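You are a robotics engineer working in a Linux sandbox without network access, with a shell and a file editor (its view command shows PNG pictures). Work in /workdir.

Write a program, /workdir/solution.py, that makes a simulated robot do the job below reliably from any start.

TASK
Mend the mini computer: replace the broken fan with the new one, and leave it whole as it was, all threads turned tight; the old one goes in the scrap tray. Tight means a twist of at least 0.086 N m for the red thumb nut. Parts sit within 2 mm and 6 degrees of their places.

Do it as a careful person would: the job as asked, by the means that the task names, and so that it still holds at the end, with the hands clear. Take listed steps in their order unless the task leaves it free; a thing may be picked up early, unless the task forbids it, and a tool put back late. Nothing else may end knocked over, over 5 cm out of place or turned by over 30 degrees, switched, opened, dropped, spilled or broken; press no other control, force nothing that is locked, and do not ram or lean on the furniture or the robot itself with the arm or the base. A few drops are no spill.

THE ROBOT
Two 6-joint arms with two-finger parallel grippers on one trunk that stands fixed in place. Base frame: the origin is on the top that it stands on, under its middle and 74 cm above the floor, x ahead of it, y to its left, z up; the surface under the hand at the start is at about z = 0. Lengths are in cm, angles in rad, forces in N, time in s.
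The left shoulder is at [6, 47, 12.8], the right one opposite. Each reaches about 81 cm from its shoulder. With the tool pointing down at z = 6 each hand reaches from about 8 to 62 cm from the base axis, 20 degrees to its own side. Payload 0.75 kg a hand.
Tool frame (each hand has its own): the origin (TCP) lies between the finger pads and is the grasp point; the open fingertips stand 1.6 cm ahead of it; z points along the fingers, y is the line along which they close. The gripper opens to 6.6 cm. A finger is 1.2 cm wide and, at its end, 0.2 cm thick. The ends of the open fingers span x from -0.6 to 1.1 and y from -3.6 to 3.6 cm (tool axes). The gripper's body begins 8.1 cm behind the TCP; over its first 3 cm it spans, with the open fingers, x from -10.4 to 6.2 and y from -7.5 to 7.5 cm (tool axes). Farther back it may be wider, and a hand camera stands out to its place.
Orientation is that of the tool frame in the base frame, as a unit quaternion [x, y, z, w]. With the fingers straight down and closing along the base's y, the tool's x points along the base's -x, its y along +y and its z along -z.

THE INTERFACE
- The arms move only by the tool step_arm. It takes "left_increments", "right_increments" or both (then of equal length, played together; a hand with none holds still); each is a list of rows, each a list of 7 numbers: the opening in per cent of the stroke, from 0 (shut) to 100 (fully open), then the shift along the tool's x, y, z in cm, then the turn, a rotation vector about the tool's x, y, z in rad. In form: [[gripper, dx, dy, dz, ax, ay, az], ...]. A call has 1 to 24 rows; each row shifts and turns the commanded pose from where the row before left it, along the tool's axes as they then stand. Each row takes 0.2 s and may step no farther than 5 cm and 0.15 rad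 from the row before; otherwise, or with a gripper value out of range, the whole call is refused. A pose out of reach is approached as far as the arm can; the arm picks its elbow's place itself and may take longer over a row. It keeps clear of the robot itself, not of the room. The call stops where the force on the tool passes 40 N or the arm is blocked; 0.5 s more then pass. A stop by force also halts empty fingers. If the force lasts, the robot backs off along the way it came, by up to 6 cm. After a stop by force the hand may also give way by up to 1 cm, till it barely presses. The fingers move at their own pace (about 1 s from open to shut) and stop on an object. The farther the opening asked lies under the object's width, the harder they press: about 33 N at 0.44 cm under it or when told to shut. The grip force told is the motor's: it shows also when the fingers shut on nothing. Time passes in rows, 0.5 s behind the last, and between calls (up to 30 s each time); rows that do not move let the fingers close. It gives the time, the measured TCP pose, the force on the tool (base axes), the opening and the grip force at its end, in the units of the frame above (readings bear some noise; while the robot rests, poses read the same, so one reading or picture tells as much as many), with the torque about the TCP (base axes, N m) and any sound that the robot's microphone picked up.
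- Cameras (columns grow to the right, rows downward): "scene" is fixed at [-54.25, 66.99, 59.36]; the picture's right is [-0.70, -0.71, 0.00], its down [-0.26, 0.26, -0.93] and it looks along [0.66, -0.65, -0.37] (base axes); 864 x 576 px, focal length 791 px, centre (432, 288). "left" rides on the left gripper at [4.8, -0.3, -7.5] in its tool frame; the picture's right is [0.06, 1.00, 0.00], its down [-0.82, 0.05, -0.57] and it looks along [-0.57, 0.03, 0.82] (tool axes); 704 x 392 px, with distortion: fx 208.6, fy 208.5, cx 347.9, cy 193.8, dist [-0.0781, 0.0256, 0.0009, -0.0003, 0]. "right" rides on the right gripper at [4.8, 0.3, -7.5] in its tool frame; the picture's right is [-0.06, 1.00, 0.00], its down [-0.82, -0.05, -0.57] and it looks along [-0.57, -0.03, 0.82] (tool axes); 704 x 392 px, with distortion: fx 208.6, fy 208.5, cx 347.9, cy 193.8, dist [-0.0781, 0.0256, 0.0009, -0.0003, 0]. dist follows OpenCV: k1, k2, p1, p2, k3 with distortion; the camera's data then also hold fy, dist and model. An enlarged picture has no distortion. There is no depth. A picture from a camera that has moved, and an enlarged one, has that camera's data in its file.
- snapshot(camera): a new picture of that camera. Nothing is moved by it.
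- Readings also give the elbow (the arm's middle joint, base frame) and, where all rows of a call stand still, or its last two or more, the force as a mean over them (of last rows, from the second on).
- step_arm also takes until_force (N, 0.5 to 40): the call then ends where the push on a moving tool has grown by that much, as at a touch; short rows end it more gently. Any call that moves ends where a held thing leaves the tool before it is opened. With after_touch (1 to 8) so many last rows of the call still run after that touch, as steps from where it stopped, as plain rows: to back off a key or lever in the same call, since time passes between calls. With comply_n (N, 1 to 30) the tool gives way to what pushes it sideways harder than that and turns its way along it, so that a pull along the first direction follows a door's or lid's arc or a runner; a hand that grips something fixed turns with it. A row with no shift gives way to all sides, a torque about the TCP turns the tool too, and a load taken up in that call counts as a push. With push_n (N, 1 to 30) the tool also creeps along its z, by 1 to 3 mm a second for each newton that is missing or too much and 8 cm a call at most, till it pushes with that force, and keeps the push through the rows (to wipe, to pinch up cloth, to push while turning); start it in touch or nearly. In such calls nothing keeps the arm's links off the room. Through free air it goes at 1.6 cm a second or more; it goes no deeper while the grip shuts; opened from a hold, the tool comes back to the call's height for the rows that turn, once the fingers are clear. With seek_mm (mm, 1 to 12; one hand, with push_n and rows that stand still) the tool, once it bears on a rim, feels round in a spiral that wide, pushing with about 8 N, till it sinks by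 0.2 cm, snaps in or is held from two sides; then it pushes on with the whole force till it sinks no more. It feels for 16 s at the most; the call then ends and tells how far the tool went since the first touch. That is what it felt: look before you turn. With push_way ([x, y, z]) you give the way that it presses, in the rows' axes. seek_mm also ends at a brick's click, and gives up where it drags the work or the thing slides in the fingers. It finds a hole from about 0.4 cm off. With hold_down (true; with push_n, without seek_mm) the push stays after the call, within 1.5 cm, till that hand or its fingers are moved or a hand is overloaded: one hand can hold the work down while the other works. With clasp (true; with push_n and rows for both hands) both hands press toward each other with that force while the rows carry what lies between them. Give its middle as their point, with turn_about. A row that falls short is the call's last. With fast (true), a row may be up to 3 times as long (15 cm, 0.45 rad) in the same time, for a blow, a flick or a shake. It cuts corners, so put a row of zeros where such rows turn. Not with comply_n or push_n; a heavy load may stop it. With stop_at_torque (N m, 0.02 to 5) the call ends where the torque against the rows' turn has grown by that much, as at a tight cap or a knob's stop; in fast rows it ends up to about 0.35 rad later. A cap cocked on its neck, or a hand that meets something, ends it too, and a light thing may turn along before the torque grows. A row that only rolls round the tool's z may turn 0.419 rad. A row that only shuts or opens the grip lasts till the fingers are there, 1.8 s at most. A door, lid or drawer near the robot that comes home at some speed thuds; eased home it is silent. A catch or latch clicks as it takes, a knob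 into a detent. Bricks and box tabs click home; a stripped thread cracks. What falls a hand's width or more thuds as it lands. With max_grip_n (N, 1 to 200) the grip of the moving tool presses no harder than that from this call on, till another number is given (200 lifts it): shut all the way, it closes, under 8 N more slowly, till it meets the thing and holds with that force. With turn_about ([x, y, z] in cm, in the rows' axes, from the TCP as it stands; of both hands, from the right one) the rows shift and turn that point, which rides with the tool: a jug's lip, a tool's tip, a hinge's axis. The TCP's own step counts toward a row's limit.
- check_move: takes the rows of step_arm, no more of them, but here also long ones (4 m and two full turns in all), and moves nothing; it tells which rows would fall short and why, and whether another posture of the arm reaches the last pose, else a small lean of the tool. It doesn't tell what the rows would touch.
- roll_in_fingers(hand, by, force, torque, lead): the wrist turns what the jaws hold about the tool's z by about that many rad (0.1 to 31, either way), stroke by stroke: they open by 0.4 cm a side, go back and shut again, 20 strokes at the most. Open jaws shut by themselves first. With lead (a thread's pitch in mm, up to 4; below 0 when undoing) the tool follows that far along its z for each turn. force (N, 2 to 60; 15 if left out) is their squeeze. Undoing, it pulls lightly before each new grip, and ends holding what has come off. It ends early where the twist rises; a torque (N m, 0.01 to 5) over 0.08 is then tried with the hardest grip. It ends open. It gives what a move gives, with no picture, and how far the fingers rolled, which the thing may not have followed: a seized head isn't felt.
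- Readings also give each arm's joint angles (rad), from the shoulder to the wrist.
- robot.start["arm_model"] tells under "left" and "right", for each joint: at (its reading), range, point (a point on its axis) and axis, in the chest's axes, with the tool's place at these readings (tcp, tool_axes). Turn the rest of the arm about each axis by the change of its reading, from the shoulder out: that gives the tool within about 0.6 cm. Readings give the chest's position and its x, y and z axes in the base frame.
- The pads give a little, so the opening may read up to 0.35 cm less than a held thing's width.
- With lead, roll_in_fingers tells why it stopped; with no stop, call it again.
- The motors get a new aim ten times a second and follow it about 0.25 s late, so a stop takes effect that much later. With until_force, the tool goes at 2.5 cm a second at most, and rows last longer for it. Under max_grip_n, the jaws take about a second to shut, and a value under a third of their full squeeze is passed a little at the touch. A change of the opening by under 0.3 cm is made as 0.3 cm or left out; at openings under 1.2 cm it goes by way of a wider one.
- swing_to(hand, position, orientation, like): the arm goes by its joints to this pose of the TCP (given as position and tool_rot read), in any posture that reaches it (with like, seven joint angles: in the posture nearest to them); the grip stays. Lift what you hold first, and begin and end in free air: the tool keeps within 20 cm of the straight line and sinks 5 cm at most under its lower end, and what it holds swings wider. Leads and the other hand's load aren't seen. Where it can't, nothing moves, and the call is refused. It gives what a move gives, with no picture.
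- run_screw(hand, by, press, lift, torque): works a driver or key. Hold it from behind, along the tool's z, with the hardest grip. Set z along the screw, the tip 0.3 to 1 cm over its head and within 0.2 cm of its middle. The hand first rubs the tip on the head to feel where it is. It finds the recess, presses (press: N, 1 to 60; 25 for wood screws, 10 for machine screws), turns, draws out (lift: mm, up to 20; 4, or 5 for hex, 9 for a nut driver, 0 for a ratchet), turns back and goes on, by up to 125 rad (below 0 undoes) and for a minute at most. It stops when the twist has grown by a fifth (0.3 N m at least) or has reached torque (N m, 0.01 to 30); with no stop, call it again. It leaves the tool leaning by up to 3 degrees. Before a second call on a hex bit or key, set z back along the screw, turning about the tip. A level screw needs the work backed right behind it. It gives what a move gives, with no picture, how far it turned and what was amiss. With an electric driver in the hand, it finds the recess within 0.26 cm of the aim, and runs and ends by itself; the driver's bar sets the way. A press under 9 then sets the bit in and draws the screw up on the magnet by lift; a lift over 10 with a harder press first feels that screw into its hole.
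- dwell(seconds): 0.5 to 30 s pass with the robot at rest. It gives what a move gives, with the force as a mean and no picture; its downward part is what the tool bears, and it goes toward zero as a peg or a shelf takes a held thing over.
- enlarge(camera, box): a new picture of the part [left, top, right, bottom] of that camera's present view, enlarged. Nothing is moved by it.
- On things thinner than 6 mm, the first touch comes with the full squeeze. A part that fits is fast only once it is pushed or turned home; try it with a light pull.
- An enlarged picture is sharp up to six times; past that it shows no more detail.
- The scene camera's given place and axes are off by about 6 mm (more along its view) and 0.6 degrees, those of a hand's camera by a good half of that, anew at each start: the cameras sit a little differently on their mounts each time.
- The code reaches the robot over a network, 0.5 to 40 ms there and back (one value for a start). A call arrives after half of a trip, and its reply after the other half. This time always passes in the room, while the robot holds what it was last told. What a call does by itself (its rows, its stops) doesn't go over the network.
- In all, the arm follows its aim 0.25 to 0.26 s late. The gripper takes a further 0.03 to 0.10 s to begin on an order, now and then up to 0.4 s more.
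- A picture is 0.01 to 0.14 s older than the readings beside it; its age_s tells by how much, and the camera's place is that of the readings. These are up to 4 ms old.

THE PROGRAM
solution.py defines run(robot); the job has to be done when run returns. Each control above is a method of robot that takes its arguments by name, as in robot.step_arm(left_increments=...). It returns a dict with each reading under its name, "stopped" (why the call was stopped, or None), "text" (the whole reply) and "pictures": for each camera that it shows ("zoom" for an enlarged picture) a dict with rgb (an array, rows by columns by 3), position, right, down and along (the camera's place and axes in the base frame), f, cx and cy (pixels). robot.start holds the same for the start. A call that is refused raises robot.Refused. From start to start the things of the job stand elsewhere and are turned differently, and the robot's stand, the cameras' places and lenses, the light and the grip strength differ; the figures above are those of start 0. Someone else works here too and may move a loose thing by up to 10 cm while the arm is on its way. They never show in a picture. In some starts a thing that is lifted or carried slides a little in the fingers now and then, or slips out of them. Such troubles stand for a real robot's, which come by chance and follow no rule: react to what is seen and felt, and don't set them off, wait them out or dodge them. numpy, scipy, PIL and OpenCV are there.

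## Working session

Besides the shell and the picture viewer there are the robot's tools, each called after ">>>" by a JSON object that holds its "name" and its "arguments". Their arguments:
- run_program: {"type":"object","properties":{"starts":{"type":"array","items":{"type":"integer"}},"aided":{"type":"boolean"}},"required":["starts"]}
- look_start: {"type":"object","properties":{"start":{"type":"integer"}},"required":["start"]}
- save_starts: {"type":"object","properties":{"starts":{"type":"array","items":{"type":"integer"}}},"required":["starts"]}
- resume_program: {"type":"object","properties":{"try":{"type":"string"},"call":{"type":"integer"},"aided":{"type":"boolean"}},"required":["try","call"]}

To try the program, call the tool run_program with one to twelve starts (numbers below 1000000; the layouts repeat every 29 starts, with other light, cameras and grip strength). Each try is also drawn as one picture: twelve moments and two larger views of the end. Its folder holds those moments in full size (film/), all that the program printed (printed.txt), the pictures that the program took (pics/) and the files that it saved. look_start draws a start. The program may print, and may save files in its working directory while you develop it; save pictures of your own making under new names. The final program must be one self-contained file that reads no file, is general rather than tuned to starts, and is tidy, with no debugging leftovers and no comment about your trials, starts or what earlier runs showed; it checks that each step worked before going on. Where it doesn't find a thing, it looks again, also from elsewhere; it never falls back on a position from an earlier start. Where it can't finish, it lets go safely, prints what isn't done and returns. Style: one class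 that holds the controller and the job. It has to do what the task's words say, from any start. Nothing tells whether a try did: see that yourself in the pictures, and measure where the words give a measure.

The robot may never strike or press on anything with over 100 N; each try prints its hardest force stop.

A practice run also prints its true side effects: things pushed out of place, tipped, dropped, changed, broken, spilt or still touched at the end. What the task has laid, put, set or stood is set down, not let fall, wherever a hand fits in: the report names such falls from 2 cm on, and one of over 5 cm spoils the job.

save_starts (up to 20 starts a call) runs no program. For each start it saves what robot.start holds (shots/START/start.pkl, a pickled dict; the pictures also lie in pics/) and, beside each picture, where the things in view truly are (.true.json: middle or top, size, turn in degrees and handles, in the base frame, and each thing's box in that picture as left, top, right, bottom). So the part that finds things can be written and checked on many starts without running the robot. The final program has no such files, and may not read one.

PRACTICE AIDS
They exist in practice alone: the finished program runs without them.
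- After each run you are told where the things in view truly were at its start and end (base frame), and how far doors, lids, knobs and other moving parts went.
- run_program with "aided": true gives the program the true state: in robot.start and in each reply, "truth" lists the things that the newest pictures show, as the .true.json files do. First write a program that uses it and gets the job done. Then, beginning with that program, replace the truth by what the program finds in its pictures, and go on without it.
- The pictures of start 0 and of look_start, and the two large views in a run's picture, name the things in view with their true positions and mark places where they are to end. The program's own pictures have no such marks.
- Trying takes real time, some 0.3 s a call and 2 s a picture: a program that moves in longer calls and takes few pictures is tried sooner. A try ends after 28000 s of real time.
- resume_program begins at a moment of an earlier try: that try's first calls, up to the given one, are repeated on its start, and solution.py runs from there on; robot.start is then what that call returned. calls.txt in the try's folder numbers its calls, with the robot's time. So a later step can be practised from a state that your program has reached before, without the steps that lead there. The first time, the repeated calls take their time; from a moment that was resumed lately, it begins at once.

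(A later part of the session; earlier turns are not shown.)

```bash
cd /workdir; cat dev/geo.py dev/things.py
```

```text
"""Replace the fan of the mini computer.

Lengths are in cm, angles in rad.  A pose is a 4 x 4 matrix.  A thing's own frame has its origin
in the middle of its underside.
"""
from types import SimpleNamespace

import cv2
import numpy as np
from scipy.optimize import least_squares
from scipy.spatial.transform import Rotation


# ---------------------------------------------------------------- poses

def pose(shift=(0, 0, 0), turn=(0, 0, 0)):
    """Pose from a position and a rotation vector."""
    T = np.eye(4)
    T[:3, :3] = Rotation.from_rotvec(turn).as_matrix()
    T[:3, 3] = shift
    return T


def level(x, y, z, yaw=0.0):
    return pose((x, y, z), (0, 0, yaw))


def inv(T):
    out = np.eye(4)
    out[:3, :3] = T[:3, :3].T
    out[:3, 3] = -T[:3, :3].T @ T[:3, 3]
    return out


def apply(T, points):
    return np.asarray(points, float) @ T[:3, :3].T + T[:3, 3]


def turn_of(T):
    return Rotation.from_matrix(T[:3, :3]).as_rotvec()


def yaw_of(T):
    return np.arctan2(T[1, 0], T[0, 0])


def tilt_of(T):
    return np.arccos(min(1.0, T[2, 2]))


def twist(T):
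    """Position and rotation vector of a pose, as six numbers."""
    return np.r_[T[:3, 3], turn_of(T)]


def nudge(T, step):
    return T @ pose(step[:3], step[3:])


def wrap(angle, period=2 * np.pi):
    return (angle + period / 2) % period - period / 2


DOWN = pose(turn=(0, np.pi, 0))       # fingers down, camera looking along +x


# ---------------------------------------------------------------- kinematics

JOINTS = [0, 1, 3, 4, 5, 6]           # the readings that belong to real joints


def forward(arm, q):
    """Tool pose and Jacobian at the joint angles q."""
    R, t, axes, points = np.eye(3), np.zeros(3), [], []
    turns = Rotation.from_rotvec(arm.axes * (q - arm.zero)[:, None]).as_matrix()
    for axis, point, turn in zip(arm.axes, arm.points, turns):
        axes.append(R @ axis)
        points.append(R @ point + t)
        t = t + R @ (point - turn @ point)
        R = R @ turn
    T = np.eye(4)
    T[:3, :3], T[:3, 3] = R, t
    T = T @ arm.tool
    return T, np.vstack([np.cross(axes, T[:3, 3] - np.array(points)).T, np.transpose(axes)])


def inverse(arm, goal, q):
    """Joint angles near q that give the tool pose, or None."""
    q = np.array(q, float)
    for _ in range(60):
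        T, jacobian = forward(arm, q)
        miss = np.r_[goal[:3, 3] - T[:3, 3], turn_of(goal @ inv(T))]
        if np.abs(miss).max() < 1e-6:
            return q
        step = np.linalg.lstsq(jacobian, miss, rcond=None)[0]
        q += step * min(1.0, 0.3 / np.abs(step).max())
    return None


# ---------------------------------------------------------------- outlines
# An outline is an array of edge points: position, tangent and the normal of the face that must
# be turned to the camera for the point to show.

UP = (0, 0, 1)


def line(a, b, n, face=UP):
    a, b = np.array(a, float), np.array(b, float)
    along = (np.arange(n) + 0.5) / n
    return np.c_[a + np.outer(along, b - a), np.tile(np.r_[(b - a) / np.linalg.norm(b - a), face], (n, 1))]


def ring(x, y, z, radius, n, side=0):
    """A level circle; side is 1 for the foot of an outer wall and -1 for that of an inner wall."""
    a = (np.arange(n) + 0.5) / n * 2 * np.pi
    c, s, o = np.cos(a), np.sin(a), np.zeros(n)
    return np.c_[x + radius * c, y + radius * s, o + z, -s, c, o, side * c, side * s, o + (side == 0)]


def moved(T, outline):
    R = T[:3, :3].T
    return np.c_[apply(T, outline[:, :3]), outline[:, 3:6] @ R, outline[:, 6:] @ R]


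def fourfold(*outlines):
    return np.vstack([moved(level(0, 0, 0, k * np.pi / 2), o) for k in range(4) for o in outlines])


def block(half_x, half_y, low, high):
    return np.array([(x, y, z) for x in (-half_x, half_x) for y in (-half_y, half_y) for z in (low, high)])


def drum(x, y, radius, low, high):
    return np.vstack([ring(x, y, z, radius, 16)[:, :3] for z in (low, high)])


TIP = 1.6                             # fingertips ahead of the TCP
TIP_NEAR, TIP_FAR, TIP_THICK = 0.871, -0.132, 0.155


def finger_outline(width):
    parts = []
    for s in (1, -1):
        near, far = np.array([TIP_NEAR, s * width / 2, TIP]), np.array([TIP_FAR, s * width / 2, TIP])
        back = near + (0, s * TIP_THICK, 0)
        up_back, up_far = np.array([0.182, s * 0.509, -1]), np.array([-0.349, s * 0.098, -1])
        face = (1, 0, -1)
        parts += [line(0.9 * near + 0.1 * far, 0.1 * near + 0.9 * far, 20, face),
                  line(back + 0.08 * up_back, back + 0.9 * up_back, 20, face),
                  line(far + 0.1 * up_far, far + 2.0 * up_far, 20, face)]
    return np.vstack(parts)


def finger_solids(width):
    """Corner points of convex solids that cover what the fingers hide from the hand camera."""
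    solids = []
    for s in (1, -1):
        y = width / 2
        tip = [(TIP_NEAR, y, TIP), (TIP_FAR, y, TIP), (TIP_NEAR, y + TIP_THICK, TIP),
               (1.8, y + 2.7, -3.4), (-2.6, y + 0.6, -5.4), (1.9, y + 0.5, -4.0)]
        root = [(2.85, y + 0.5, -4.2), (2.85, y + 3.6, -4.2), (-2.6, y + 0.6, -5.4),
                (2.0, y + 6.0, -6.0), (2.0, y + 0.5, -7.0)]
        solids += [np.array(tip) * (1, s, 1), np.array(root) * (1, s, 1)]
    return solids


# ---------------------------------------------------------------- pictures

def project(pic, points):
    """Pixels of points that are given in the camera's frame."""
    u = points[..., :2] / np.maximum(points[..., 2:], 0.05)
    if pic.get('dist') is not None:
        k1, k2, p1, p2, k3 = pic['dist']
        x, y = u[..., 0], u[..., 1]
        r2 = np.minimum(x * x + y * y, 6.0)
        s = 1 + r2 * (k1 + r2 * (k2 + r2 * k3))
        u = np.stack([x * s + 2 * p1 * x * y + p2 * (r2 + 2 * x * x),
                      y * s + 2 * p2 * x * y + p1 * (r2 + 2 * y * y)], -1)
    return u * (pic['f'], pic.get('fy', pic['f'])) + (pic['cx'] - 0.5, pic['cy'] - 0.5)


def view_of(pic, camera, solids=()):
    """A picture made ready for edge finding; solids (camera frame) hide what lies behind them."""
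    rgb = np.asarray(pic['rgb'])
    view = SimpleNamespace(pic=pic, camera=camera, rgb=rgb, free=np.ones(rgb.shape[:2], np.uint8))
    view.smooth = cv2.GaussianBlur(np.sqrt(rgb.astype(np.float32) * 255 + 255), (0, 0), 0.8)
    view.free[:3] = view.free[-3:] = view.free[:, :3] = view.free[:, -3:] = 0
    return hiding(view, solids)


def hiding(view, solids):
    """The same view with more solids (camera frame) masked out."""
    free = view.free.copy()
    for solid in solids:
        hull = cv2.convexHull(np.clip(project(view.pic, solid), -20000, 20000).round().astype(np.int32))
        cv2.fillConvexPoly(free, hull, 0)
        cv2.polylines(free, [hull], True, 0, 7)
    return SimpleNamespace(**{**vars(view), 'free': free})


def showing(view, outline, T):
    """The points of an outline that the view shows, with the thing at T in the camera's frame."""
    seen = moved(T, outline)
    u = project(view.pic, seen[:, :3]).round().astype(int)
    h, w = view.free.shape
    ok = (seen[:, 2] > 1) & (u >= 0).all(1) & (u[:, 0] < w) & (u[:, 1] < h)
    ok &= (seen[:, :3] * seen[:, 6:]).sum(1) < -0.06 * np.linalg.norm(seen[:, :3], axis=1)
    ok[ok] = view.free[u[ok, 1], u[ok, 0]] > 0
    return outline[ok]


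def nearest_edges(view, outline, T, reach):
    """Search across each outline point for a picture edge: its pixel, the normal, and if found."""
    u = project(view.pic, apply(T, outline[:, :3]))
    along = project(view.pic, apply(T, outline[:, :3] + 0.01 * outline[:, 3:6])) - u
    along /= np.linalg.norm(along, axis=1, keepdims=True) + 1e-12
    normal = np.c_[along[:, 1], -along[:, 0]]
    steps = np.arange(-reach - 1, reach + 1.01, 0.5)
    grid = (u[:, None, None] + steps[None, :, None, None] * normal[:, None, None]
            + np.array([-1.5, 0, 1.5])[None, None, :, None] * along[:, None, None])
    grid = grid.astype(np.float32).reshape(len(u), -1, 2)
    strip = cv2.remap(view.smooth, grid[..., 0], grid[..., 1], cv2.INTER_LINEAR, borderMode=cv2.BORDER_REPLICATE)
    strip = strip.reshape(len(u), len(steps), 3, 3).mean(2)
    slope = np.linalg.norm(strip[:, 2:] - strip[:, :-2], axis=2)
    steps, inner = steps[1:-1], slope[:, 1:-1]
    peaks = (inner >= slope[:, 2:]) & (inner > slope[:, :-2]) & (inner > 2.0)
    merit = peaks * np.sqrt(inner) * np.exp(-0.5 * (steps[1:-1] / (0.7 * reach)) ** 2)
    k, i = merit.argmax(1) + 1, np.arange(len(u))
    a, b, c = slope[i, k - 1], slope[i, k], slope[i, k + 1]
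    offset = steps[k] + 0.25 * np.clip((a - c) / np.minimum(a - 2 * b + c, -1e-9), -1, 1)
    return u + offset[:, None] * normal, normal, merit.max(1) > 0


def fit(view, outline, start, spread, reaches=(6, 4, 3, 2, 2)):
    """Fit a thing's pose (camera frame) to the picture's edges.

    spread tells how far the pose may lie from start, along and about the thing's own axes.
    Gives the pose and the share of the visible outline that lies on edges.
    """
    T, prior = start, np.diag(1 / np.square(spread))
    for reach in reaches:
        seen = showing(view, outline, T)
        if len(seen) < 12:
            return T, 0.0
        points = seen[:, :3]
        edge, normal, found = nearest_edges(view, seen, T, reach)
        for _ in range(3):
            u = project(view.pic, apply(T, points))
            miss = ((edge - u) * normal).sum(1)
            slopes = np.stack([((project(view.pic, apply(nudge(T, d), points)) - u) * normal).sum(1)
                               for d in np.eye(6) * 1e-4], 1) * 1e4
            weight = found / (1 + (miss / (0.25 * reach)) ** 2) / (0.5 * reach) ** 2
            T = nudge(T, np.linalg.solve(slopes.T @ (slopes * weight[:, None]) + prior,
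                                         slopes.T @ (weight * miss) - prior @ twist(inv(start) @ T)))
    return T, float(np.mean(found & (np.abs(miss) < 0.8)))


def from_above(view, frame, half, cell):
    """The picture laid out on a square of the xy plane of frame, and which cells it shows."""
    g = np.arange(-half, half + cell / 2, cell)
    x, y = np.meshgrid(g, g)
    points = apply(inv(view.camera) @ frame, np.stack([x, y, 0 * x], -1))
    u = project(view.pic, points).astype(np.float32)
    blur = 0.4 * cell * view.pic['f'] / max(np.median(points[..., 2]), 5.0)
    smooth = cv2.GaussianBlur(view.smooth, (0, 0), blur) if blur > 0.8 else view.smooth
    shown = cv2.remap(view.free, u[..., 0], u[..., 1], cv2.INTER_NEAREST) * (points[..., 2] > 1)
    return cv2.remap(smooth, u[..., 0], u[..., 1], cv2.INTER_LINEAR, borderMode=cv2.BORDER_REPLICATE), shown


def matches(view, outline, height, frame, reach, yaws, cell=0.06, count=2):
    """Poses on the plane of frame where the outline's edges at that height lie on picture edges."""
    flat = outline[(np.abs(outline[:, 2] - height) < 0.16) & (outline[:, 8] > 0.5)]
    size = int(np.ceil(np.hypot(flat[:, 0], flat[:, 1]).max() / cell)) + 1
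    steps = int(np.ceil(reach / cell))
    image, shown = from_above(view, frame @ level(0, 0, height), (size + steps) * cell, cell)
    gx, gy = (cv2.Sobel(image, cv2.CV_32F, *d, scale=1 / 8) for d in ((1, 0), (0, 1)))
    gain = shown / ((gx * gx + gy * gy).sum(2) + 9.0)
    field = np.dstack([(gx * gx - gy * gy).sum(2) * gain, 2 * (gx * gy).sum(2) * gain]).astype(np.float32)
    field = cv2.GaussianBlur(field, (0, 0), 0.7)
    scores = []
    for yaw in yaws:
        turned = moved(level(0, 0, 0, yaw), flat)
        col, row = (turned[:, :2] / cell + size).round().astype(int).T
        tx, ty = turned[:, 3], turned[:, 4]
        stencil = np.zeros((2 * size + 1, 2 * size + 1, 2), np.float32)
        np.add.at(stencil, (row, col), np.c_[ty * ty - tx * tx, -2 * tx * ty] / len(flat))
        scores.append(cv2.matchTemplate(field, stencil, cv2.TM_CCORR))
    best, which = np.max(scores, 0), np.argmax(scores, 0)
    found = []
    for _ in range(count):
        row, col = np.unravel_index(best.argmax(), best.shape)
        if best[row, col] <= 0:
            break
        found.append((frame @ level((col - steps) * cell, (row - steps) * cell, 0, yaws[which[row, col]]),
                      float(best[row, col])))
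        cv2.circle(best, (int(col), int(row)), int(0.6 / cell), 0, -1)
    return found


def track(view, model, T, spread, reaches=(6, 4, 3, 2, 2), parts=None):
    """Fit a model, or only its first parts, starting from the pose T (camera frame)."""
    middle = level(0, 0, model.height)
    outline = np.vstack([showing(hiding(view, [apply(T, s) for s in solids]), part, T)
                         for part, solids in model.parts[:parts]])
    T, share = fit(view, moved(inv(middle), outline), T @ middle, spread, reaches)
    return T @ inv(middle), share


def locate(view, model, guess, reach, turn, doubt):
    """Search a view for a model near a guess (base frame); doubt is that of the camera's tilt.

    Gives the best pose (camera frame) and its share of edges.
    """
    spread = (0.5, 0.5, 0.2 + 15 * doubt, doubt, doubt, 0.1)
    yaws = np.arange(-turn, turn + 0.01, 0.07) if turn > 0.04 else [0.0]
    best = (None, 0.0)
    for rise in sorted(np.arange(-4, 5) * 0.45, key=abs)[:1 + 2 * int(1 + 45 * doubt)]:
        for place, _ in matches(view, model.parts[0][0], model.height, guess @ level(0, 0, rise), reach, yaws):
            T, share = track(view, model, inv(view.camera) @ place, spread, (8, 6, 4, 3, 2), 1)
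            if share > 0.4:
                best = max(best, track(view, model, T, spread, (8, 5, 3, 2, 2)), key=lambda found: found[1])
            if best[1] > 0.8:
                return best
    return best


# ---------------------------------------------------------------- the things

HALF = 2.5                            # half the side of the fans, the filter and the guard
STUDS = ((2.0, 2.0), (-2.0, -2.0))
CASE_TOP, SINK_TOP, STUD_TOP = 3.97, 5.2, 8.8
NUT_RADIUS, NUT_HEIGHT = 0.8, 1.1


def plate_outline(height, opening):
    return np.vstack([fourfold(line((HALF, -2.1, height), (HALF, 2.1, height), 30), ring(2, 2, height, 0.22, 16)),
                      ring(0, 0, height, opening, 100)])


CASE = np.vstack([side for s in (1, -1) for side in (
    line((s * 7.975, -6, CASE_TOP), (s * 7.975, 6, CASE_TOP), 50),
    line((-7.5, s * 6.47, CASE_TOP), (7.5, s * 6.47, CASE_TOP), 60))])
GUARD = np.vstack([plate_outline(0.5, 2.18)]
                  + [ring(0, 0, 0.33, r + s, n) for r, n in ((0.6, 16), (1.145, 28), (1.69, 40)) for s in (-0.09, 0.09)])
NUT = np.vstack([ring(0, 0, NUT_HEIGHT - 0.02, 0.78, 48), ring(0, 0, NUT_HEIGHT - 0.02, 0.225, 16)])
PLAIN = lambda h: fourfold(line((HALF, -2.1, h), (HALF, 2.1, h), 30), ring(2, 2, h, 0.22, 16))
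FILTER, OLD_FAN, NEW_FAN = PLAIN(0.6), PLAIN(1.5), PLAIN(1.5)


class Thing(SimpleNamespace):
    __eq__=object.__eq__
    __hash__=object.__hash__


def plate(name, outline, height, bite):
    """bite is how far the fingertips reach down past the top when they take it."""
    return Thing(name=name, parts=[(outline, [])], height=height, bite=bite, width=2 * HALF,
                           solid=block(HALF, HALF, 0, height), stud=None, pose=None)


def thumb_nut(stud):
    return Thing(name='thumb nut', parts=[(NUT, [])], height=NUT_HEIGHT, bite=0.72, width=2 * NUT_RADIUS,
                           solid=drum(0, 0, NUT_RADIUS, 0, NUT_HEIGHT), stud=stud, pose=None, rise=0.0)
```

```bash
cd /workdir; cat dev/ctl.py dev/job.py
```

```text
MOUNTS = {'left': pose((4.8, -0.29, -7.43), np.radians((-28.07, -26.42, 83.60))),
          'right': pose((4.8, 0.29, -7.43), np.radians((-26.90, -28.50, 90.23)))}
DITHER = np.array([0.016, 0.026, -0.021, 0.031, 0.023, 0.039])     # beyond each joint's friction
ROLL = 2.9                            # how far the wrist is rolled either way
FULL_OPEN = 6.6


class Trouble(Exception):
    """A step did not work."""


class Mender:
    def __init__(self, robot):
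        self.robot = robot
        self.now = robot.start
        self.arms = []
        for hand in ('left', 'right'):
            model, chest = robot.start['arm_model'][hand], np.array(robot.start['chest position'])
            tool = pose(model['tcp'] + chest, Rotation.from_matrix(np.transpose(model['tool_axes'])).as_rotvec())
            axes, points = np.array(model['axis'])[JOINTS], np.array(model['point'])[JOINTS] + chest
            axes[5], points[5] = -tool[:3, 2], tool[:3, 3]
            arm = SimpleNamespace(
                hand=hand, zero=np.array(model['at'])[JOINTS], points=points, tool=tool,
                axes=axes / np.linalg.norm(axes, axis=1, keepdims=True), offset=np.zeros(6), lag=np.zeros(6),
                mount=MOUNTS[hand], opening=FULL_OPEN, sightings=[], doubt=0.08, held=None, hold=None)
            arm.aim = self.joints(arm)
            self.arms.append(arm)
        self.left, self.right = self.arms
        self.epoch = 0

    # ------------------------------------------------------------ readings
    def joints(self, arm):
        """Joint angles as read, taken from the pose reading, which is the finer one."""
        rough = np.array(self.now[arm.hand + '_joint angles'])[JOINTS]
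        read = pose(self.now[arm.hand + '_position'], Rotation.from_quat(self.now[arm.hand + '_tool_rot']).as_rotvec())
        fine = inverse(arm, read, rough)
        return rough if fine is None else fine

    def tool(self, arm):
        return forward(arm, self.joints(arm) + arm.offset)[0]

    def width(self, arm):
        return self.now[arm.hand + '_gripper_width']

    def force(self, arm):
        return np.array(self.now.get(arm.hand + '_mean force', self.now[arm.hand + '_ft_force']))

    # ------------------------------------------------------------ motion
    def play(self, arm, path, **options):
        """Lead the aim through joint angles, one row each.  Tells whether all rows ran."""
        rows = []
        for q in path:
            step = twist(inv(forward(arm, arm.aim)[0]) @ forward(arm, q)[0])
            most = 0.41 if np.abs(step[:5]).max() < 1e-7 else 0.14
            pieces = int(max(np.linalg.norm(step[:3]) / 4.5, np.abs(q - arm.aim).max() / 0.41,
                             np.linalg.norm(step[3:]) / most)) + 1
            places = [forward(arm, arm.aim + (q - arm.aim) * k / pieces)[0] for k in range(pieces + 1)]
            rows += [[100 * arm.opening / FULL_OPEN, *twist(inv(a) @ b).round(6).tolist()]
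                     for a, b in zip(places, places[1:])]
            arm.aim = np.array(q)
        for first in range(0, len(rows), 24):
            self.now = self.robot.step_arm(**{arm.hand + '_increments': rows[first:first + 24]}, **options)
            if self.now['stopped'] or 'out of reach' in self.now['text']:
                print('CUT', self.now['stopped'], [l for l in self.now['text'].split('\n') if 'out of reach' in l])
                arm.aim, arm.lag = self.joints(arm), np.zeros(6)
                return False
        return True

    def aim_for(self, arm, goal, near=None):
        """The aim that brings the tool to a true pose."""
        q = inverse(arm, goal, (arm.aim if near is None else near) - arm.lag + arm.offset)
        if q is None:
            raise Trouble('a place is out of reach')
        return q - arm.offset + arm.lag

    def route(self, arm, goal, stride):
        """Joint path from the aim along a straight line to a true tool pose."""
        start = forward(arm, arm.aim - arm.lag + arm.offset)[0]
        shift, turn = goal[:3, 3] - start[:3, 3], turn_of(inv(start) @ goal)
        n = int(max(np.linalg.norm(shift) / 2, np.linalg.norm(turn) / 0.3)) + 1
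        knots = [arm.aim]
        for s in np.arange(1, n + 1) / n:
            knots.append(self.aim_for(arm, pose(shift * s) @ start @ pose(turn=turn * s), knots[-1]))
        knots = np.array(knots)
        unwind = np.clip(wrap(knots[-1, 5]), -3.0, 3.0) - knots[-1, 5]
        knots[:, 5] += np.linspace(0, unwind, n + 1)
        rows = int(max(np.linalg.norm(shift) / stride, np.linalg.norm(turn + (0, 0, unwind)) / 0.13)) + 1
        at = np.arange(1, rows + 1) / rows * n
        return list(np.transpose([np.interp(at, np.arange(n + 1), k) for k in knots.T]))

    def move(self, arm, goal, stride=2.5, rest=2, **options):
        path = self.route(arm, goal, stride)
        return self.play(arm, path + path[-1:] * rest, **options)

    def shake(self, arm, end, size=1.0, rows=22):
        """Take the aim to end under a dying dither, which leaves no joint held off by its friction."""
        start = arm.aim
        return self.play(arm, [start + (end - start) * min(1, (k + 1) / 6) + DITHER * size * (-1) ** k * (1 - k / rows)
                               for k in range(rows)] + [end, end])

    def settle(self, arm, goal, within=0.1, height=0.2, tries=8):
        """Bring the tool to a true pose, that closely sideways and in height.  Tells whether it is there."""
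        for n in range(tries):
            self.shake(arm, self.aim_for(arm, goal))
            arm.lag = arm.lag + (arm.aim - self.joints(arm) - arm.lag) * max(0.8 / (n + 1), 0.25)
            miss = twist(inv(goal) @ self.tool(arm))
            if np.linalg.norm(miss * (1, 1, 0, 2, 2, 2)) < within and abs(miss[2]) < height:
                break
        print('  settle', n + 1, (miss * [10, 10, 10, 57, 57, 57]).round(1))
        return n < tries - 1

    def dip(self, arm, depth, stride=0.1):
        """Lower the aim by the shoulder alone, which disturbs the tool's place sideways the least."""
        change = -depth / forward(arm, arm.aim)[1][2, 1] * np.eye(6)[1]
        rows = int(abs(depth) / stride) + 1
        return self.play(arm, [arm.aim + change * min(1, (k + 1) / rows) for k in range(rows + 2)])

    def roll(self, arm, end, stride=0.4, **options):
        """Roll the wrist to that angle."""
        change = (end - arm.aim[5]) * np.eye(6)[5]
        rows = int(abs(change[5]) / stride) + 1
        return self.play(arm, [arm.aim + change * min(1, (k + 1) / rows) for k in range(rows + 2)], **options)

    def jaws(self, arm, opening, **options):
        arm.opening = opening
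        self.play(arm, [arm.aim] * 3, **options)

    # ------------------------------------------------------------ seeing
    def look(self, arm, points=None):
        """A picture of the hand camera, enlarged around the given points if there are any."""
        camera = self.tool(arm) @ arm.mount
        if points is None:
            pic = self.robot.snapshot(camera=arm.hand)['pictures'][arm.hand]
            arm.lens = {k: v for k, v in pic.items() if k != 'rgb'}
            arm.size = np.array(pic['rgb'].shape[1::-1])
        else:
            u = project(arm.lens, apply(inv(camera), points))
            low, high = np.clip(u.min(0), 0, arm.size - 40), np.clip(u.max(0), 40, arm.size)
            half = arm.size * np.clip(((high - low) / arm.size).max(), 0.19, 0.7) / 2
            middle = np.clip((low + high) / 2, half, arm.size - half)
            pic = self.robot.enlarge(camera=arm.hand, box=[int(v) for v in (*(middle - half), *(middle + half))])
            pic = pic['pictures']['zoom']
        view = view_of(pic, camera, [apply(inv(arm.mount), s) for s in finger_solids(self.width(arm))])
        view.joints = self.joints(arm)
        return view

    def find_mount(self, arm):
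        """Measure from the open fingers where the camera sits on the hand."""
        outline = finger_outline(self.width(arm))
        T = inv(MOUNTS[arm.hand])
        for points, reaches in ((None, (12, 10, 8, 6, 4, 3, 2, 2)), (apply(self.tool(arm), block(1.5, 3.9, 0, 2.2)), (6, 4, 3, 2, 2))):
            view = view_of(self.look(arm, points).pic, None)
            T, share = fit(view, outline, T, (0.4, 0.4, 0.4, 0.003, 0.003, 0.006), reaches)
            arm.mount = inv(T)
        print('mount', arm.hand, arm.mount[:3, 3].round(2), np.degrees(turn_of(T @ MOUNTS[arm.hand])).round(2), share)

    def calibrate(self, arm):
        """Fit the joints' offsets to the sightings of things that lay level at known heights."""
        def misses(offset):
            seen, out = [forward(arm, s.joints + offset)[0] @ s.in_tool for s in arm.sightings], [offset / 0.07]
            for group in sorted({s.group for s in arm.sightings}):
                members = [(T, s) for T, s in zip(seen, arm.sightings) if s.group == group]
                xy = np.mean([T[:2, 3] for T, _ in members], 0)
                yaws = wrap(np.array([yaw_of(T) - yaw_of(members[0][0]) for T, _ in members]), np.pi / 2)
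                for (T, s), yaw in zip(members, yaws - yaws.mean()):
                    out += [np.r_[(T[:2, 3] - xy) / 0.04, (T[2, 3] - s.height) / 0.05, yaw / 0.004, T[:2, 2] / 0.005] / s.noise]
            q = arm.sightings[0].joints
            return np.concatenate(out + [(forward(arm, q + offset)[0] - forward(arm, q)[0])[:3, 3] / 0.7])
        result = least_squares(misses, arm.offset, loss='soft_l1')
        arm.offset = result.x
        print('calib', np.degrees(arm.offset).round(2), np.abs(result.fun[6:-3]).reshape(-1, 6).mean(0).round(2))

    # ------------------------------------------------------------ the computer
    def setup(self):
        self.old_fan = plate('broken fan', OLD_FAN, 1.5, 0.9)
        self.new_fan = plate('new fan', NEW_FAN, 1.5, 0.9)
        self.filter = plate('dust filter', FILTER, 0.6, 0.38)
        self.guard = plate('finger guard', GUARD, 0.5, 0.32)
        self.nuts = [thumb_nut(stud) for stud in STUDS]
        self.stack = [self.old_fan, self.filter, self.guard, *self.nuts]     # what is on the studs

    def seat(self, thing):
        """Where a thing sits, or is to sit next, in the computer's frame."""
        below = self.stack[:self.stack.index(thing)] if thing in self.stack else self.stack
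        height = SINK_TOP + sum(other.height for other in below if other.stud is None)
        return level(0, 0, height) if thing.stud is None else level(*thing.stud, height + thing.rise)

    def computer(self):
        """The model of the computer with all that is on it now."""
        plates = [thing for thing in self.stack if thing.stud is None]
        top = SINK_TOP + sum(thing.height for thing in plates)
        tall = [drum(x, y, 0.22, top, STUD_TOP) for x, y in STUDS]
        tall += [apply(self.seat(nut), nut.solid) for nut in self.stack if nut.stud]
        case = (CASE, tall + [block(2.85, 2.85, CASE_TOP, top)])
        if not plates:
            return SimpleNamespace(height=CASE_TOP, parts=[case])
        return SimpleNamespace(height=top, parts=[(moved(self.seat(plates[-1]), plates[-1].parts[0][0]), tall), case])

    def past_load(self, arm, view):
        return hiding(view, [apply(inv(arm.mount) @ arm.hold, arm.held.solid)]) if arm.held else view

    def see_computer(self, arm, reach=0.6, turn=0.0, note=False):
        view = self.look(arm, apply(self.pc, np.vstack([block(3 + reach, 3 + reach, 6, 9), block(5, 5, 4, 4)])))
        model, bare = self.computer(), self.past_load(arm, view)
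        T, share = track(bare, model, inv(view.camera) @ self.pc, (0.3, 0.3, 0.3, arm.doubt, arm.doubt, 0.05), (8, 5, 3, 2, 2))
        if share < 0.8:
            print('  tracking', share)
            T, share = locate(bare, model, self.pc, reach, turn, arm.doubt)
        keep(bare, 'pc', T=T, items=[(p, T) for p, _ in model.parts] if T is not None else [])
        if share < 0.6:
            raise Trouble('the computer is not to be seen')
        if note:
            arm.sightings.append(SimpleNamespace(group=self.epoch, joints=view.joints, height=model.height, noise=1,
                                                 in_tool=arm.mount @ T @ level(0, 0, model.height)))
            self.calibrate(arm)
        self.pc = self.tool(arm) @ arm.mount @ T
        print(' pc', len(VIEWS) - 1, round(share, 2), apply(self.pc, (0, 0, 7.8)), np.degrees([yaw_of(self.pc), tilt_of(self.pc)]))
        view.computer = T
        return view

    def see_load(self, arm, view=None):
        """Measure how the held thing lies in the fingers."""
        thing = arm.held
        view = view or self.look(arm, apply(self.tool(arm) @ arm.hold, thing.solid * 1.3))
        T, share = track(view, thing, inv(arm.mount) @ arm.hold, (0.2, 0.1, 0.2, 0.05, 0.05, 0.02), (8, 6, 4, 3, 2, 2))
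        keep(view, 'load', T=T, items=[(thing.parts[0][0], T)])
        print(' load', len(VIEWS) - 1, round(share, 2), twist(inv(arm.hold) @ arm.mount @ T) * [10, 10, 10, 57, 57, 57])
        arm.hold = arm.mount @ T

    def see_loose(self, arm, thing, reach=1.5):
        view = self.look(arm, apply(thing.pose, block(thing.width / 2 + reach + 0.5, thing.width / 2 + reach + 0.5, 0, thing.height)))
        T, share = locate(view, thing, thing.pose, reach, 0.15 if thing.stud is None else 0, 0.003)
        keep(view, 'loose', T=T, items=[(thing.parts[0][0], T)] if T is not None else [])
        if share < 0.6:
            raise Trouble(f'the {thing.name} is not to be seen')
        print(' loose', len(VIEWS) - 1, round(share, 2), twist(inv(thing.pose) @ view.camera @ T) * [10, 10, 10, 57, 57, 57])
        thing.pose = view.camera @ T

    # ------------------------------------------------------------ handling
    def grip_on(self, thing, yaw, ahead=0.37):
        """The tool's pose in the frame of a thing that it takes."""
        return level(0, 0, thing.height - thing.bite + TIP, yaw) @ DOWN @ pose((-ahead, 0, 0))

    def facing(self, arm, place, period=0.0):
        """The yaw in the frame place at which the hand looks away from its shoulder."""
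        out = place[:2, 3] - arm.points[0, :2]
        yaw = wrap(np.arctan2(out[1], out[0]) - yaw_of(place))
        return period * np.round(yaw / period) if period else yaw

    def rise(self, arm, height, stride=1.0):
        here = forward(arm, arm.aim - arm.lag + arm.offset)[0]
        self.move(arm, level(0, 0, height - here[2, 3]) @ here, stride)

    def travel(self, arm, goal, height=13.0):
        """Go to a pose by way of a height that clears the things on the table."""
        if self.tool(arm)[2, 3] < height - 0.7:
            self.rise(arm, height)
        self.move(arm, level(0, 0, max(0.0, height - goal[2, 3])) @ goal)
        if goal[2, 3] < height:
            self.move(arm, goal, 1.0)

    def close_on(self, arm, thing, place, force=20):
        before = self.tool(arm)
        self.jaws(arm, 0, max_grip_n=force)
        print('  shut', self.width(arm), self.now[arm.hand + '_finger_force'], (inv(before) @ self.tool(arm))[:3, 3] * 10)
        if abs(self.width(arm) - thing.width + 0.1) > 0.3:
            raise Trouble(f'the fingers missed the {thing.name}')
        arm.held, arm.hold = thing, inv(before) @ place
        arm.hold[1, 3] = 0

    def let_go(self, arm):
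        thing, arm.held = arm.held, None
        thing.pose = self.tool(arm) @ arm.hold
        self.jaws(arm, min(thing.width + 1.2, FULL_OPEN))

    def set_down(self, arm, place):
        goal = place @ inv(arm.hold)
        self.travel(arm, level(0, 0, 1.2) @ goal)
        self.settle(arm, level(0, 0, 0.8) @ goal, 0.3, 0.3)
        self.move(arm, level(0, 0, -0.9) @ goal, 0.15)
        print('  down', (self.tool(arm) @ arm.hold)[:3, 3], self.force(arm))
        self.let_go(arm)
        self.rise(arm, 5)

    def pick_up(self, arm, thing):
        grip = self.grip_on(thing, self.facing(arm, thing.pose, 0 if thing.stud else np.pi / 2))
        self.jaws(arm, min(thing.width + 1.6, FULL_OPEN))
        self.travel(arm, level(0, 0, 3.5) @ thing.pose @ grip)
        self.see_loose(arm, thing)
        self.settle(arm, level(0, 0, 1.5) @ thing.pose @ grip, 0.3, 0.3)
        self.see_loose(arm, thing, 0.5)
        self.settle(arm, thing.pose @ grip, 0.15, 0.1, 16)
        self.close_on(arm, thing, thing.pose)
        self.rise(arm, 5)
        self.see_load(arm)

    def lift_off(self, arm, thing):
        """Draw the top plate off the studs."""
        grip = self.seat(thing) @ self.grip_on(thing, self.facing(arm, self.pc, np.pi / 2))
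        self.jaws(arm, FULL_OPEN)
        self.travel(arm, level(0, 0, 3.5) @ self.pc @ grip)
        self.see_computer(arm, 1.5, 0.1)
        self.move(arm, self.pc @ grip, 0.5)
        self.settle(arm, self.pc @ grip, 0.2, 0.2)
        self.see_computer(arm)
        self.settle(arm, self.pc @ grip, 0.1, 0.07, 20)
        self.close_on(arm, thing, self.pc @ self.seat(thing))
        self.stack.remove(thing)
        clear = STUD_TOP + 1.5 - self.seat(thing)[2, 3]
        self.move(arm, self.pc @ level(0, 0, clear) @ grip, 0.2)
        print('  lifted', twist(inv(self.pc @ level(0, 0, clear) @ grip) @ self.tool(arm)), self.force(arm))
        self.see_load(arm)

    def put_on(self, arm, thing):
        """Slide the held plate or nut onto the studs."""
        seat = self.seat(thing)
        low = seat[2, 3]
        if thing.stud:
            seat = seat @ level(0, 0, 0, self.facing(arm, self.pc) - yaw_of(inv(arm.hold) @ DOWN))
        def tool_at(height):
            return self.pc @ level(0, 0, height - low) @ seat @ inv(arm.hold)
        self.travel(arm, tool_at(STUD_TOP + 2.5) @ pose((-3.5, 0, 0)))
        self.see_load(arm, self.see_computer(arm, 1.5, 0.1))
        for attempt in range(5):
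            self.move(arm, tool_at(STUD_TOP + 1.0), 0.7)
            self.settle(arm, tool_at(STUD_TOP + 0.6), 0.15, 0.25)
            self.see_load(arm, self.see_computer(arm))
            q = self.aim_for(arm, tool_at(STUD_TOP)) - arm.lag + arm.offset
            q[1] += 0.45 / forward(arm, q)[1][2, 1]
            self.settle(arm, forward(arm, q)[0], 0.06, 0.2, 20)
            self.dip(arm, 1.6)
            at = inv(self.pc @ level(0, 0, -low) @ seat) @ self.tool(arm) @ arm.hold
            print('  dipped', twist(at) * [10, 10, 1, 57, 57, 57], self.force(arm))
            if at[2, 3] < STUD_TOP - 0.35:
                break
        else:
            raise Trouble(f'the {thing.name} does not go onto the studs')
        self.move(arm, tool_at(low - 0.6), 0.2)
        at = inv(self.pc @ level(0, 0, -low) @ seat) @ self.tool(arm) @ arm.hold
        print('  seated', low, twist(at) * [10, 10, 1, 57, 57, 57], self.force(arm))
        self.let_go(arm)
        self.stack.append(thing)

    # ------------------------------------------------------------ the nuts
    def see_nut(self, arm, nut):
        """Measure how far a nut on its stud stands above the guard."""
        view = self.see_computer(arm)
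        T, share = fit(view, NUT, view.computer @ self.seat(nut), (0.01, 0.01, 0.3, 0.002, 0.002, 0.002), (6, 4, 3, 2))
        nut.rise += (inv(view.computer @ self.seat(nut)) @ T)[2, 3]
        print('  nut', round(nut.rise, 3), round(share, 2))

    def over_nut(self, arm, nut, roll, above=0.0):
        goal = self.pc @ level(0, 0, above) @ self.seat(nut) @ self.grip_on(nut, 0, 0)
        return goal @ pose(turn=(0, 0, self.aim_for(arm, goal)[5] - roll))

    def take_nut(self, arm, nut, roll, force):
        """Grip a nut on its stud in line with the wrist, which is rolled to that angle."""
        self.roll(arm, roll)
        self.see_nut(arm, nut)
        goal = self.over_nut(arm, nut, roll)
        miss = twist(inv(goal) @ self.tool(arm))
        if np.hypot(*miss[:2]) > 0.09 or abs(miss[2]) > 0.18:
            self.settle(arm, goal, 0.1, 0.18)
        self.close_on(arm, nut, self.pc @ self.seat(nut), force)
        arm.held = None

    def unscrew(self, arm, nut):
        self.jaws(arm, 2.8)
        self.travel(arm, self.over_nut(arm, nut, 0, 2.5))
        self.see_computer(arm, 1.5, 0.1)
        self.settle(arm, self.over_nut(arm, nut, 0, 1.2), 0.25, 0.3)
        for stroke in range(14):
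            self.take_nut(arm, nut, -ROLL, 200 if stroke == 0 else 15)
            self.roll(arm, ROLL)
            if nut.rise > 0.33:
                before = self.tool(arm)
                self.dip(arm, -1.6)
                print('  pull', (self.tool(arm) - before)[:3, 3], self.force(arm))
                if self.tool(arm)[2, 3] > before[2, 3] + 0.6:
                    arm.held = nut
                    self.stack.remove(nut)
                    self.rise(arm, 13)
                    self.see_load(arm)
                    return
                self.dip(arm, 1.6)
            self.jaws(arm, 2.8)
        raise Trouble('a thumb nut does not come off')
```

```bash
cd /workdir; cat dev/harness.py dev/mk.py dev/x6.py dev/x7.py dev/off.py dev/v.py dev/b5.py
```

```text
import pickle,base64,zlib,traceback
np.set_printoptions(precision=3,suppress=True,linewidth=200)
class Counter:
    def __init__(s,robot,n): s.r=robot; s.n=n; s.start=robot.start; s.Refused=robot.Refused; s.truth=robot.start.get('truth')
    def __getattr__(s,name):
        f=getattr(s.r,name)
        def g(**k):
            s.n+=1; r=f(**k)
            if 'truth' in r: s.truth=r['truth']
            return r
        return g
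import sys,types
_mod=types.ModuleType('things'); _mod.Thing=Thing; Thing.__module__='things'; sys.modules['things']=_mod
dumps,loads=pickle.dumps,pickle.loads
CK={}; VIEWS=[]
def ck(m,name):
    d={k:v for k,v in vars(m).items() if k!='robot' and not callable(v)}
    d['now']={k:v for k,v in d['now'].items() if k!='pictures'}
    CK[name]=(m.robot.n,dumps(d)); print('CK',name,m.robot.n,'t',m.now['t'])
def keep(view,tag,**k):
    VIEWS.append(dict(tag=str(len(VIEWS)),kind=tag,pic={a:b for a,b in view.pic.items() if a!='rgb'},png=cv2.imencode('.png',view.rgb)[1],camera=view.camera,free=cv2.imencode('.png',view.free)[1],**k))
def overlay(view,items,name):
    im=cv2.resize(view.rgb[...,::-1].copy(),None,fx=2,fy=2,interpolation=cv2.INTER_CUBIC)
    for o,T in items:
        for u in project(view.pic,apply(T,showing(view,o,T)[:,:3])): cv2.circle(im,tuple(np.round((u*2+.5)*16).astype(int)),14,(0,255,0),-1,cv2.LINE_AA,4)
    cs,_=cv2.findContours(cv2.resize(view.free,None,fx=2,fy=2),cv2.RETR_LIST,cv2.CHAIN_APPROX_SIMPLE); cv2.drawContours(im,cs,-1,(255,0,255),1)
    cv2.imwrite(name+'.jpg',im)
def say(m,tag,hand='left'):
    print(tag,'|',' | '.join(l for l in m.now['text'].split('\n') if not l.startswith(('right_' if hand=='left' else 'left_','chest',hand+'_elbow',hand+' joints'))))
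def truth(m,name): return [t for t in m.robot.truth if t['name']==name and 'centre' in t]
def run(robot):
    if STATE:
        m=Mender.__new__(Mender); m.__dict__.update(loads(zlib.decompress(base64.b64decode(STATE[1])))); m.robot=Counter(robot,STATE[0])
    else: m=Mender(Counter(robot,0))
    try: exp(m)
    except Exception: traceback.print_exc()
    pickle.dump(CK,open('ck.pkl','wb')); pickle.dump(VIEWS,open('views.pkl','wb'))
"""usage: mk.py exp.py [run_dir checkpoint]  -> solution.py with the dev harness"""
import sys,base64,zlib,pickle,os
parts=['geo.py','things.py','ctl.py']+(['job.py'] if os.path.exists('/workdir/dev/job.py') else [])
src=''.join(open('/workdir/dev/'+p).read() for p in parts)
state=None
if len(sys.argv)>2:
    ck=pickle.load(open(f'/workdir/{sys.argv[2]}/ck.pkl','rb'))
    if len(sys.argv)==3: print({k:v[0] for k,v in ck.items()}); sys.exit()
    n,blob=ck[sys.argv[3]]; state=(n,base64.b64encode(zlib.compress(blob)).decode()); print('resume at call',n)
src+=f'\nSTATE={state!r}\n'+open('/workdir/dev/harness.py').read()+open('/workdir/dev/'+sys.argv[1]).read()
open('/workdir/solution.py','w').write(src)
def prep(m):
    L,R=m.left,m.right
    m.setup()
    t=truth(m,'mini computer')[0]; m.pc=P=level(*t['centre'][:2],0,np.radians(t['yaw']))
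    m.move(R,level(28,-40,28)@DOWN)
    m.move(L,level(*P[:2,3],19)@DOWN,rest=3)
    m.find_mount(L)
    m.see_computer(L,3,.15,True); L.doubt=.02
    for i,(x,y,z,a) in enumerate([(0,0,15,0),(2,4,16,-.8),(2,-4,16,.8),(0,0,11.5,1.5),(0,0,11.5,-2)]):
        m.move(L,level(m.pc[0,3]+x,m.pc[1,3]+y,z,a)@DOWN,rest=3)
        m.see_computer(L,1.2,.07,True)
    L.doubt=.01
def aside(m,thing,x,y):
    L=m.left
    yaw=yaw_of(m.tool(L)@L.hold)
    if thing.stud: yaw=m.facing(L,level(x,y,0))-yaw_of(inv(L.hold)@DOWN)
    m.set_down(L,level(x,y,0,yaw))
def tour(m,c,z):
    L=m.left
    for x,y,dz,a in[(3,0,4,0),(0,0,3,0),(0,0,3,-1.6),(0,0,3,-3.1),(-3,0,3,0)]:
        m.move(L,level(c[0],c[1],z+dz,a)@level(x,y,0)@DOWN,rest=3)
        if z>8: m.see_computer(L); keep(m.look(L,apply(m.pc,block(3,3,5,9))),'tour',T=inv(m.tool(L)@L.mount)@m.pc)
def steps(m):
    L=m.left
    yield 'cal',lambda:prep(m)
    yield 'n0',lambda:m.unscrew(L,m.nuts[0])
    yield 'n0a',lambda:aside(m,m.nuts[0],10,18)
    yield 'n1',lambda:m.unscrew(L,m.nuts[1])
    yield 'n1a',lambda:aside(m,m.nuts[1],10,24)
    yield 'g',lambda:m.lift_off(L,m.guard)
    yield 'ga',lambda:(aside(m,m.guard,22,26),m.rise(L,13),tour(m,m.pc[:2,3],9))
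    yield 'f',lambda:m.lift_off(L,m.filter)
    yield 'fa',lambda:(aside(m,m.filter,32,24),m.rise(L,13),tour(m,m.pc[:2,3],9))
    yield 'o',lambda:m.lift_off(L,m.old_fan)
    yield 'oa',lambda:(aside(m,m.old_fan,30,34),m.rise(L,13),tour(m,m.pc[:2,3],9))
def exp(m):
    if not STATE: m.done=[]
    for name,f in steps(m):
        if name not in m.done:
            print('==',name); f(); m.done.append(name); ck(m,name)
BAND=np.array([.004,.010,.007,.003,.003,.006])
def exp(m):
    L=arm=m.left; thing=m.old_fan
    grip = m.seat(thing) @ m.grip_on(thing, m.facing(arm, m.pc, np.pi / 2))
    m.jaws(arm, FULL_OPEN)
    m.travel(arm, level(0, 0, 3.5) @ m.pc @ grip)
    for mode in ('ff','shake.5','shake1','plain'):
        m.see_computer(arm, 1.5, 0.1)
        m.move(arm, m.pc @ grip, 0.5); m.settle(arm, m.pc @ grip, 0.2, 0.2); m.see_computer(arm)
        m.settle(arm, m.pc @ grip, 0.07, 0.1, 20)
        m.close_on(arm, thing, m.pc @ m.seat(thing),12)
        print('==',mode,m.force(L))
        G=lambda h:m.pc@level(0,0,h)@grip
        sg=np.sign(m.aim_for(L,G(1))-m.aim_for(L,G(0))); sg[[0,3,5]]=0
        for h in np.arange(.25,2.1,.25):
            if mode=='ff': q=m.aim_for(L,G(h))+BAND*sg; m.play(L,[(L.aim+q)/2,q,q,q])
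            elif mode=='plain': m.move(L,G(h),.1)
            else: m.shake(L,m.aim_for(L,G(h)),float(mode[5:]),10)
            print(h,(twist(inv(G(h))@m.tool(L))*[10,10,10,57,57,57]).round(1),m.force(L).round(1),m.now['left_wrist_torque'])
        v=m.look(L,apply(m.pc,block(5,5,4,9))); m.see_load(L,v); T,s=track(m.past_load(L,v),SimpleNamespace(height=4,parts=[(CASE,[block(2.9,2.9,4,9)])]),inv(v.camera)@m.pc,(.5,.5,1,.05,.05,.05),(16,12,8,5,3,2))
        print('PC moved',s,twist(inv(m.pc)@v.camera@T)*[10,10,10,57,57,57])
        m.move(L,G(-.3),.2); print('back',(twist(inv(G(0))@m.tool(L))*[10,10,10,57,57,57]).round(1),m.force(L).round(1))
        m.let_go(L); m.jaws(L,6.6)
# offline helpers
import pickle,sys,os
exec(open('/workdir/dev/geo.py').read()); exec(open('/workdir/dev/things.py').read())
np.set_printoptions(precision=3,suppress=True,linewidth=200)
def load(run):
    out={}
    for v in pickle.load(open(f'/workdir/runs/{run}/views.pkl','rb')):
        pic=dict(v['pic'],rgb=cv2.imdecode(v['png'],1))
        w=view_of(pic,v['camera']); w.free=cv2.imdecode(v['free'],0)
        for k in v:
            if k not in('pic','png','free','camera'): setattr(w,k,v[k])
        out[v['tag']]=w
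    return out
def overlay(view,items,name=None,s=2):
    im=cv2.resize(view.rgb[...,::-1].copy(),None,fx=s,fy=s,interpolation=cv2.INTER_CUBIC)
    for o,T in items:
        for u in project(view.pic,apply(T,showing(view,o,T)[:,:3])): cv2.circle(im,tuple(np.round((u*s+(s-1)/2)*16).astype(int)),14,(0,255,0),-1,cv2.LINE_AA,4)
    if name: cv2.imwrite(name,im)
    return im
def rect(view,T,z,half,cell,c=(0,0)):
    g=np.arange(-half,half+cell/2,cell); x,y=np.meshgrid(g+c[0],-g+c[1])
    u=project(view.pic,apply(T,np.stack([x,y,0*x+z],-1))).astype(np.float32)
    return cv2.remap(view.rgb[...,::-1].copy(),u[...,0],u[...,1],cv2.INTER_CUBIC)
def grid(ims,cols,name,w=None):
    if w: ims=[cv2.resize(i,(w,int(w*i.shape[0]/i.shape[1])),interpolation=cv2.INTER_AREA) for i in ims]
    H=max(i.shape[0] for i in ims); W=max(i.shape[1] for i in ims)
    out=np.zeros((H*((len(ims)+cols-1)//cols),W*cols,3),np.uint8)
    for k,i in enumerate(ims): out[k//cols*H:k//cols*H+i.shape[0],k%cols*W:k%cols*W+i.shape[1]]=i
    cv2.imwrite(name,out)
def shape_fit(model,theta,views,Ts,reaches=(4,3,2,2),sig=None,hide=None,fixT=False):
    """model(theta)->outline (fixed point count). joint fit of theta and poses"""
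    theta=np.array(theta,float); t0=theta.copy(); n=len(theta); Ts=list(Ts)
    sig=np.full(n,.3) if sig is None else np.array(sig)
    for reach in reaches:
        o=model(theta); data=[]
        for v,T in zip(views,Ts):
            w=hide(v,T) if hide else v
            oo=np.c_[o[:,:9]]; s=showing(w,oo,T)
            idx=np.nonzero((oo[:,None,:6]==s[None,:,:6]).all(2).any(1))[0]
            e,nn,f=nearest_edges(w,o[idx],T,reach); data.append((idx[f],e[f],nn[f]))
        def res(x):
            o=model(x[:n]); out=[(x[:n]-t0)/sig*.3]
            for k,(v,T,(idx,e,nn)) in enumerate(zip(views,Ts,data)):
                Tk=T if fixT else nudge(T,x[n+6*k:n+6*k+6])
                out.append(((e-project(v.pic,apply(Tk,o[idx,:3])))*nn).sum(1))
            return np.concatenate(out)
        r=least_squares(res,np.r_[theta,np.zeros(0 if fixT else 6*len(Ts))],loss='cauchy',f_scale=.3*reach,x_scale='jac')
        theta=r.x[:n]
        if not fixT: Ts=[nudge(T,r.x[n+6*k:n+6*k+6]) for k,T in enumerate(Ts)]
    print('theta',theta,'median px',np.median(np.abs(r.fun[n:])).round(2))
    return theta,Ts
exec(open('/workdir/dev/off.py').read())
V=load(sys.argv[1])
if len(sys.argv)==2: print(list(V)); sys.exit()
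ims=[]
for k in sys.argv[4:]:
    im=overlay(V[k],getattr(V[k],'items',[]) if os.environ.get('O') else []); cv2.putText(im,k,(8,40),0,1.3,(0,255,255),2); ims.append(im)
grid(ims,int(sys.argv[2]),'/workdir/m1.png',int(sys.argv[3]))
exec(open('/workdir/dev/off.py').read())
import json,glob
def layout(s):
    d={}
    for f in sorted(glob.glob(f'/workdir/shots/{s}/pics/*.true.json')):
        for t in json.load(open(f))['things']:
            if 'centre' in t: d[t['name']]=t
    return d
def corners(t):
    h=np.array(t['size'][:2])/2
    return apply(level(*t['centre'][:2],0,np.radians(t['yaw'])),[(a*h[0],b*h[1],0) for a,b in((1,1),(1,-1),(-1,-1),(-1,1))])[:,:2]
def gap(A,B):
    P=np.vstack([A[i]+np.outer(np.linspace(0,1,60),A[(i+1)%4]-A[i]) for i in range(4)])
    return min(-cv2.pointPolygonTest(B.astype(np.float32),tuple(map(float,p)),True) for p in P)
if __name__=='__main__':
  ims=[]
  for s in range(29):
    d=layout(s); im=np.full((400,330,3),255,np.uint8); px=lambda p:np.round(np.c_[(165-np.array(p)[...,1]*4).ravel(),(330-np.array(p)[...,0]*4).ravel()]).astype(np.int32)
    for y in(47,-47): cv2.circle(im,tuple(px([6,y])[0]),57*4,(200,200,200),1)
    for n,c in(('mini computer',(120,120,120)),('new fan',(0,100,255)),('scrap tray',(0,200,200)),('leaflet',(200,100,0))):
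        if n in d: cv2.polylines(im,[px(corners(d[n]))],True,c,2)
    cv2.circle(im,tuple(px([0,0])[0]),20,(0,0,0),1); cv2.putText(im,str(s),(5,390),0,1,(0,0,0),2); ims.append(im[40:])
    for n in('leaflet','new fan','scrap tray','mini computer'): d.setdefault(n,dict(centre=[199,199,0],size=[1,1,1],yaw=0))
    c={n:corners(t) for n,t in d.items()}; D=lambda n:np.round([np.hypot(d[n]['centre'][0]-6,d[n]['centre'][1]-y) for y in(47,-47)])
    print(s,'pc',D('mini computer'),'fan',D('new fan'),'tray',D('scrap tray'),np.round([gap(c[a],c[b]) for a,b in(('new fan','mini computer'),('new fan','scrap tray'),('new fan','leaflet'),('mini computer','leaflet'),('scrap tray','leaflet'),('mini computer','scrap tray'))],1),'fan-mast',np.hypot(*d['new fan']['centre'][:2]).round(1),'leaf xmin',c['leaflet'][:,0].min().round(1))
  grid(ims,6,'m1.png')
```

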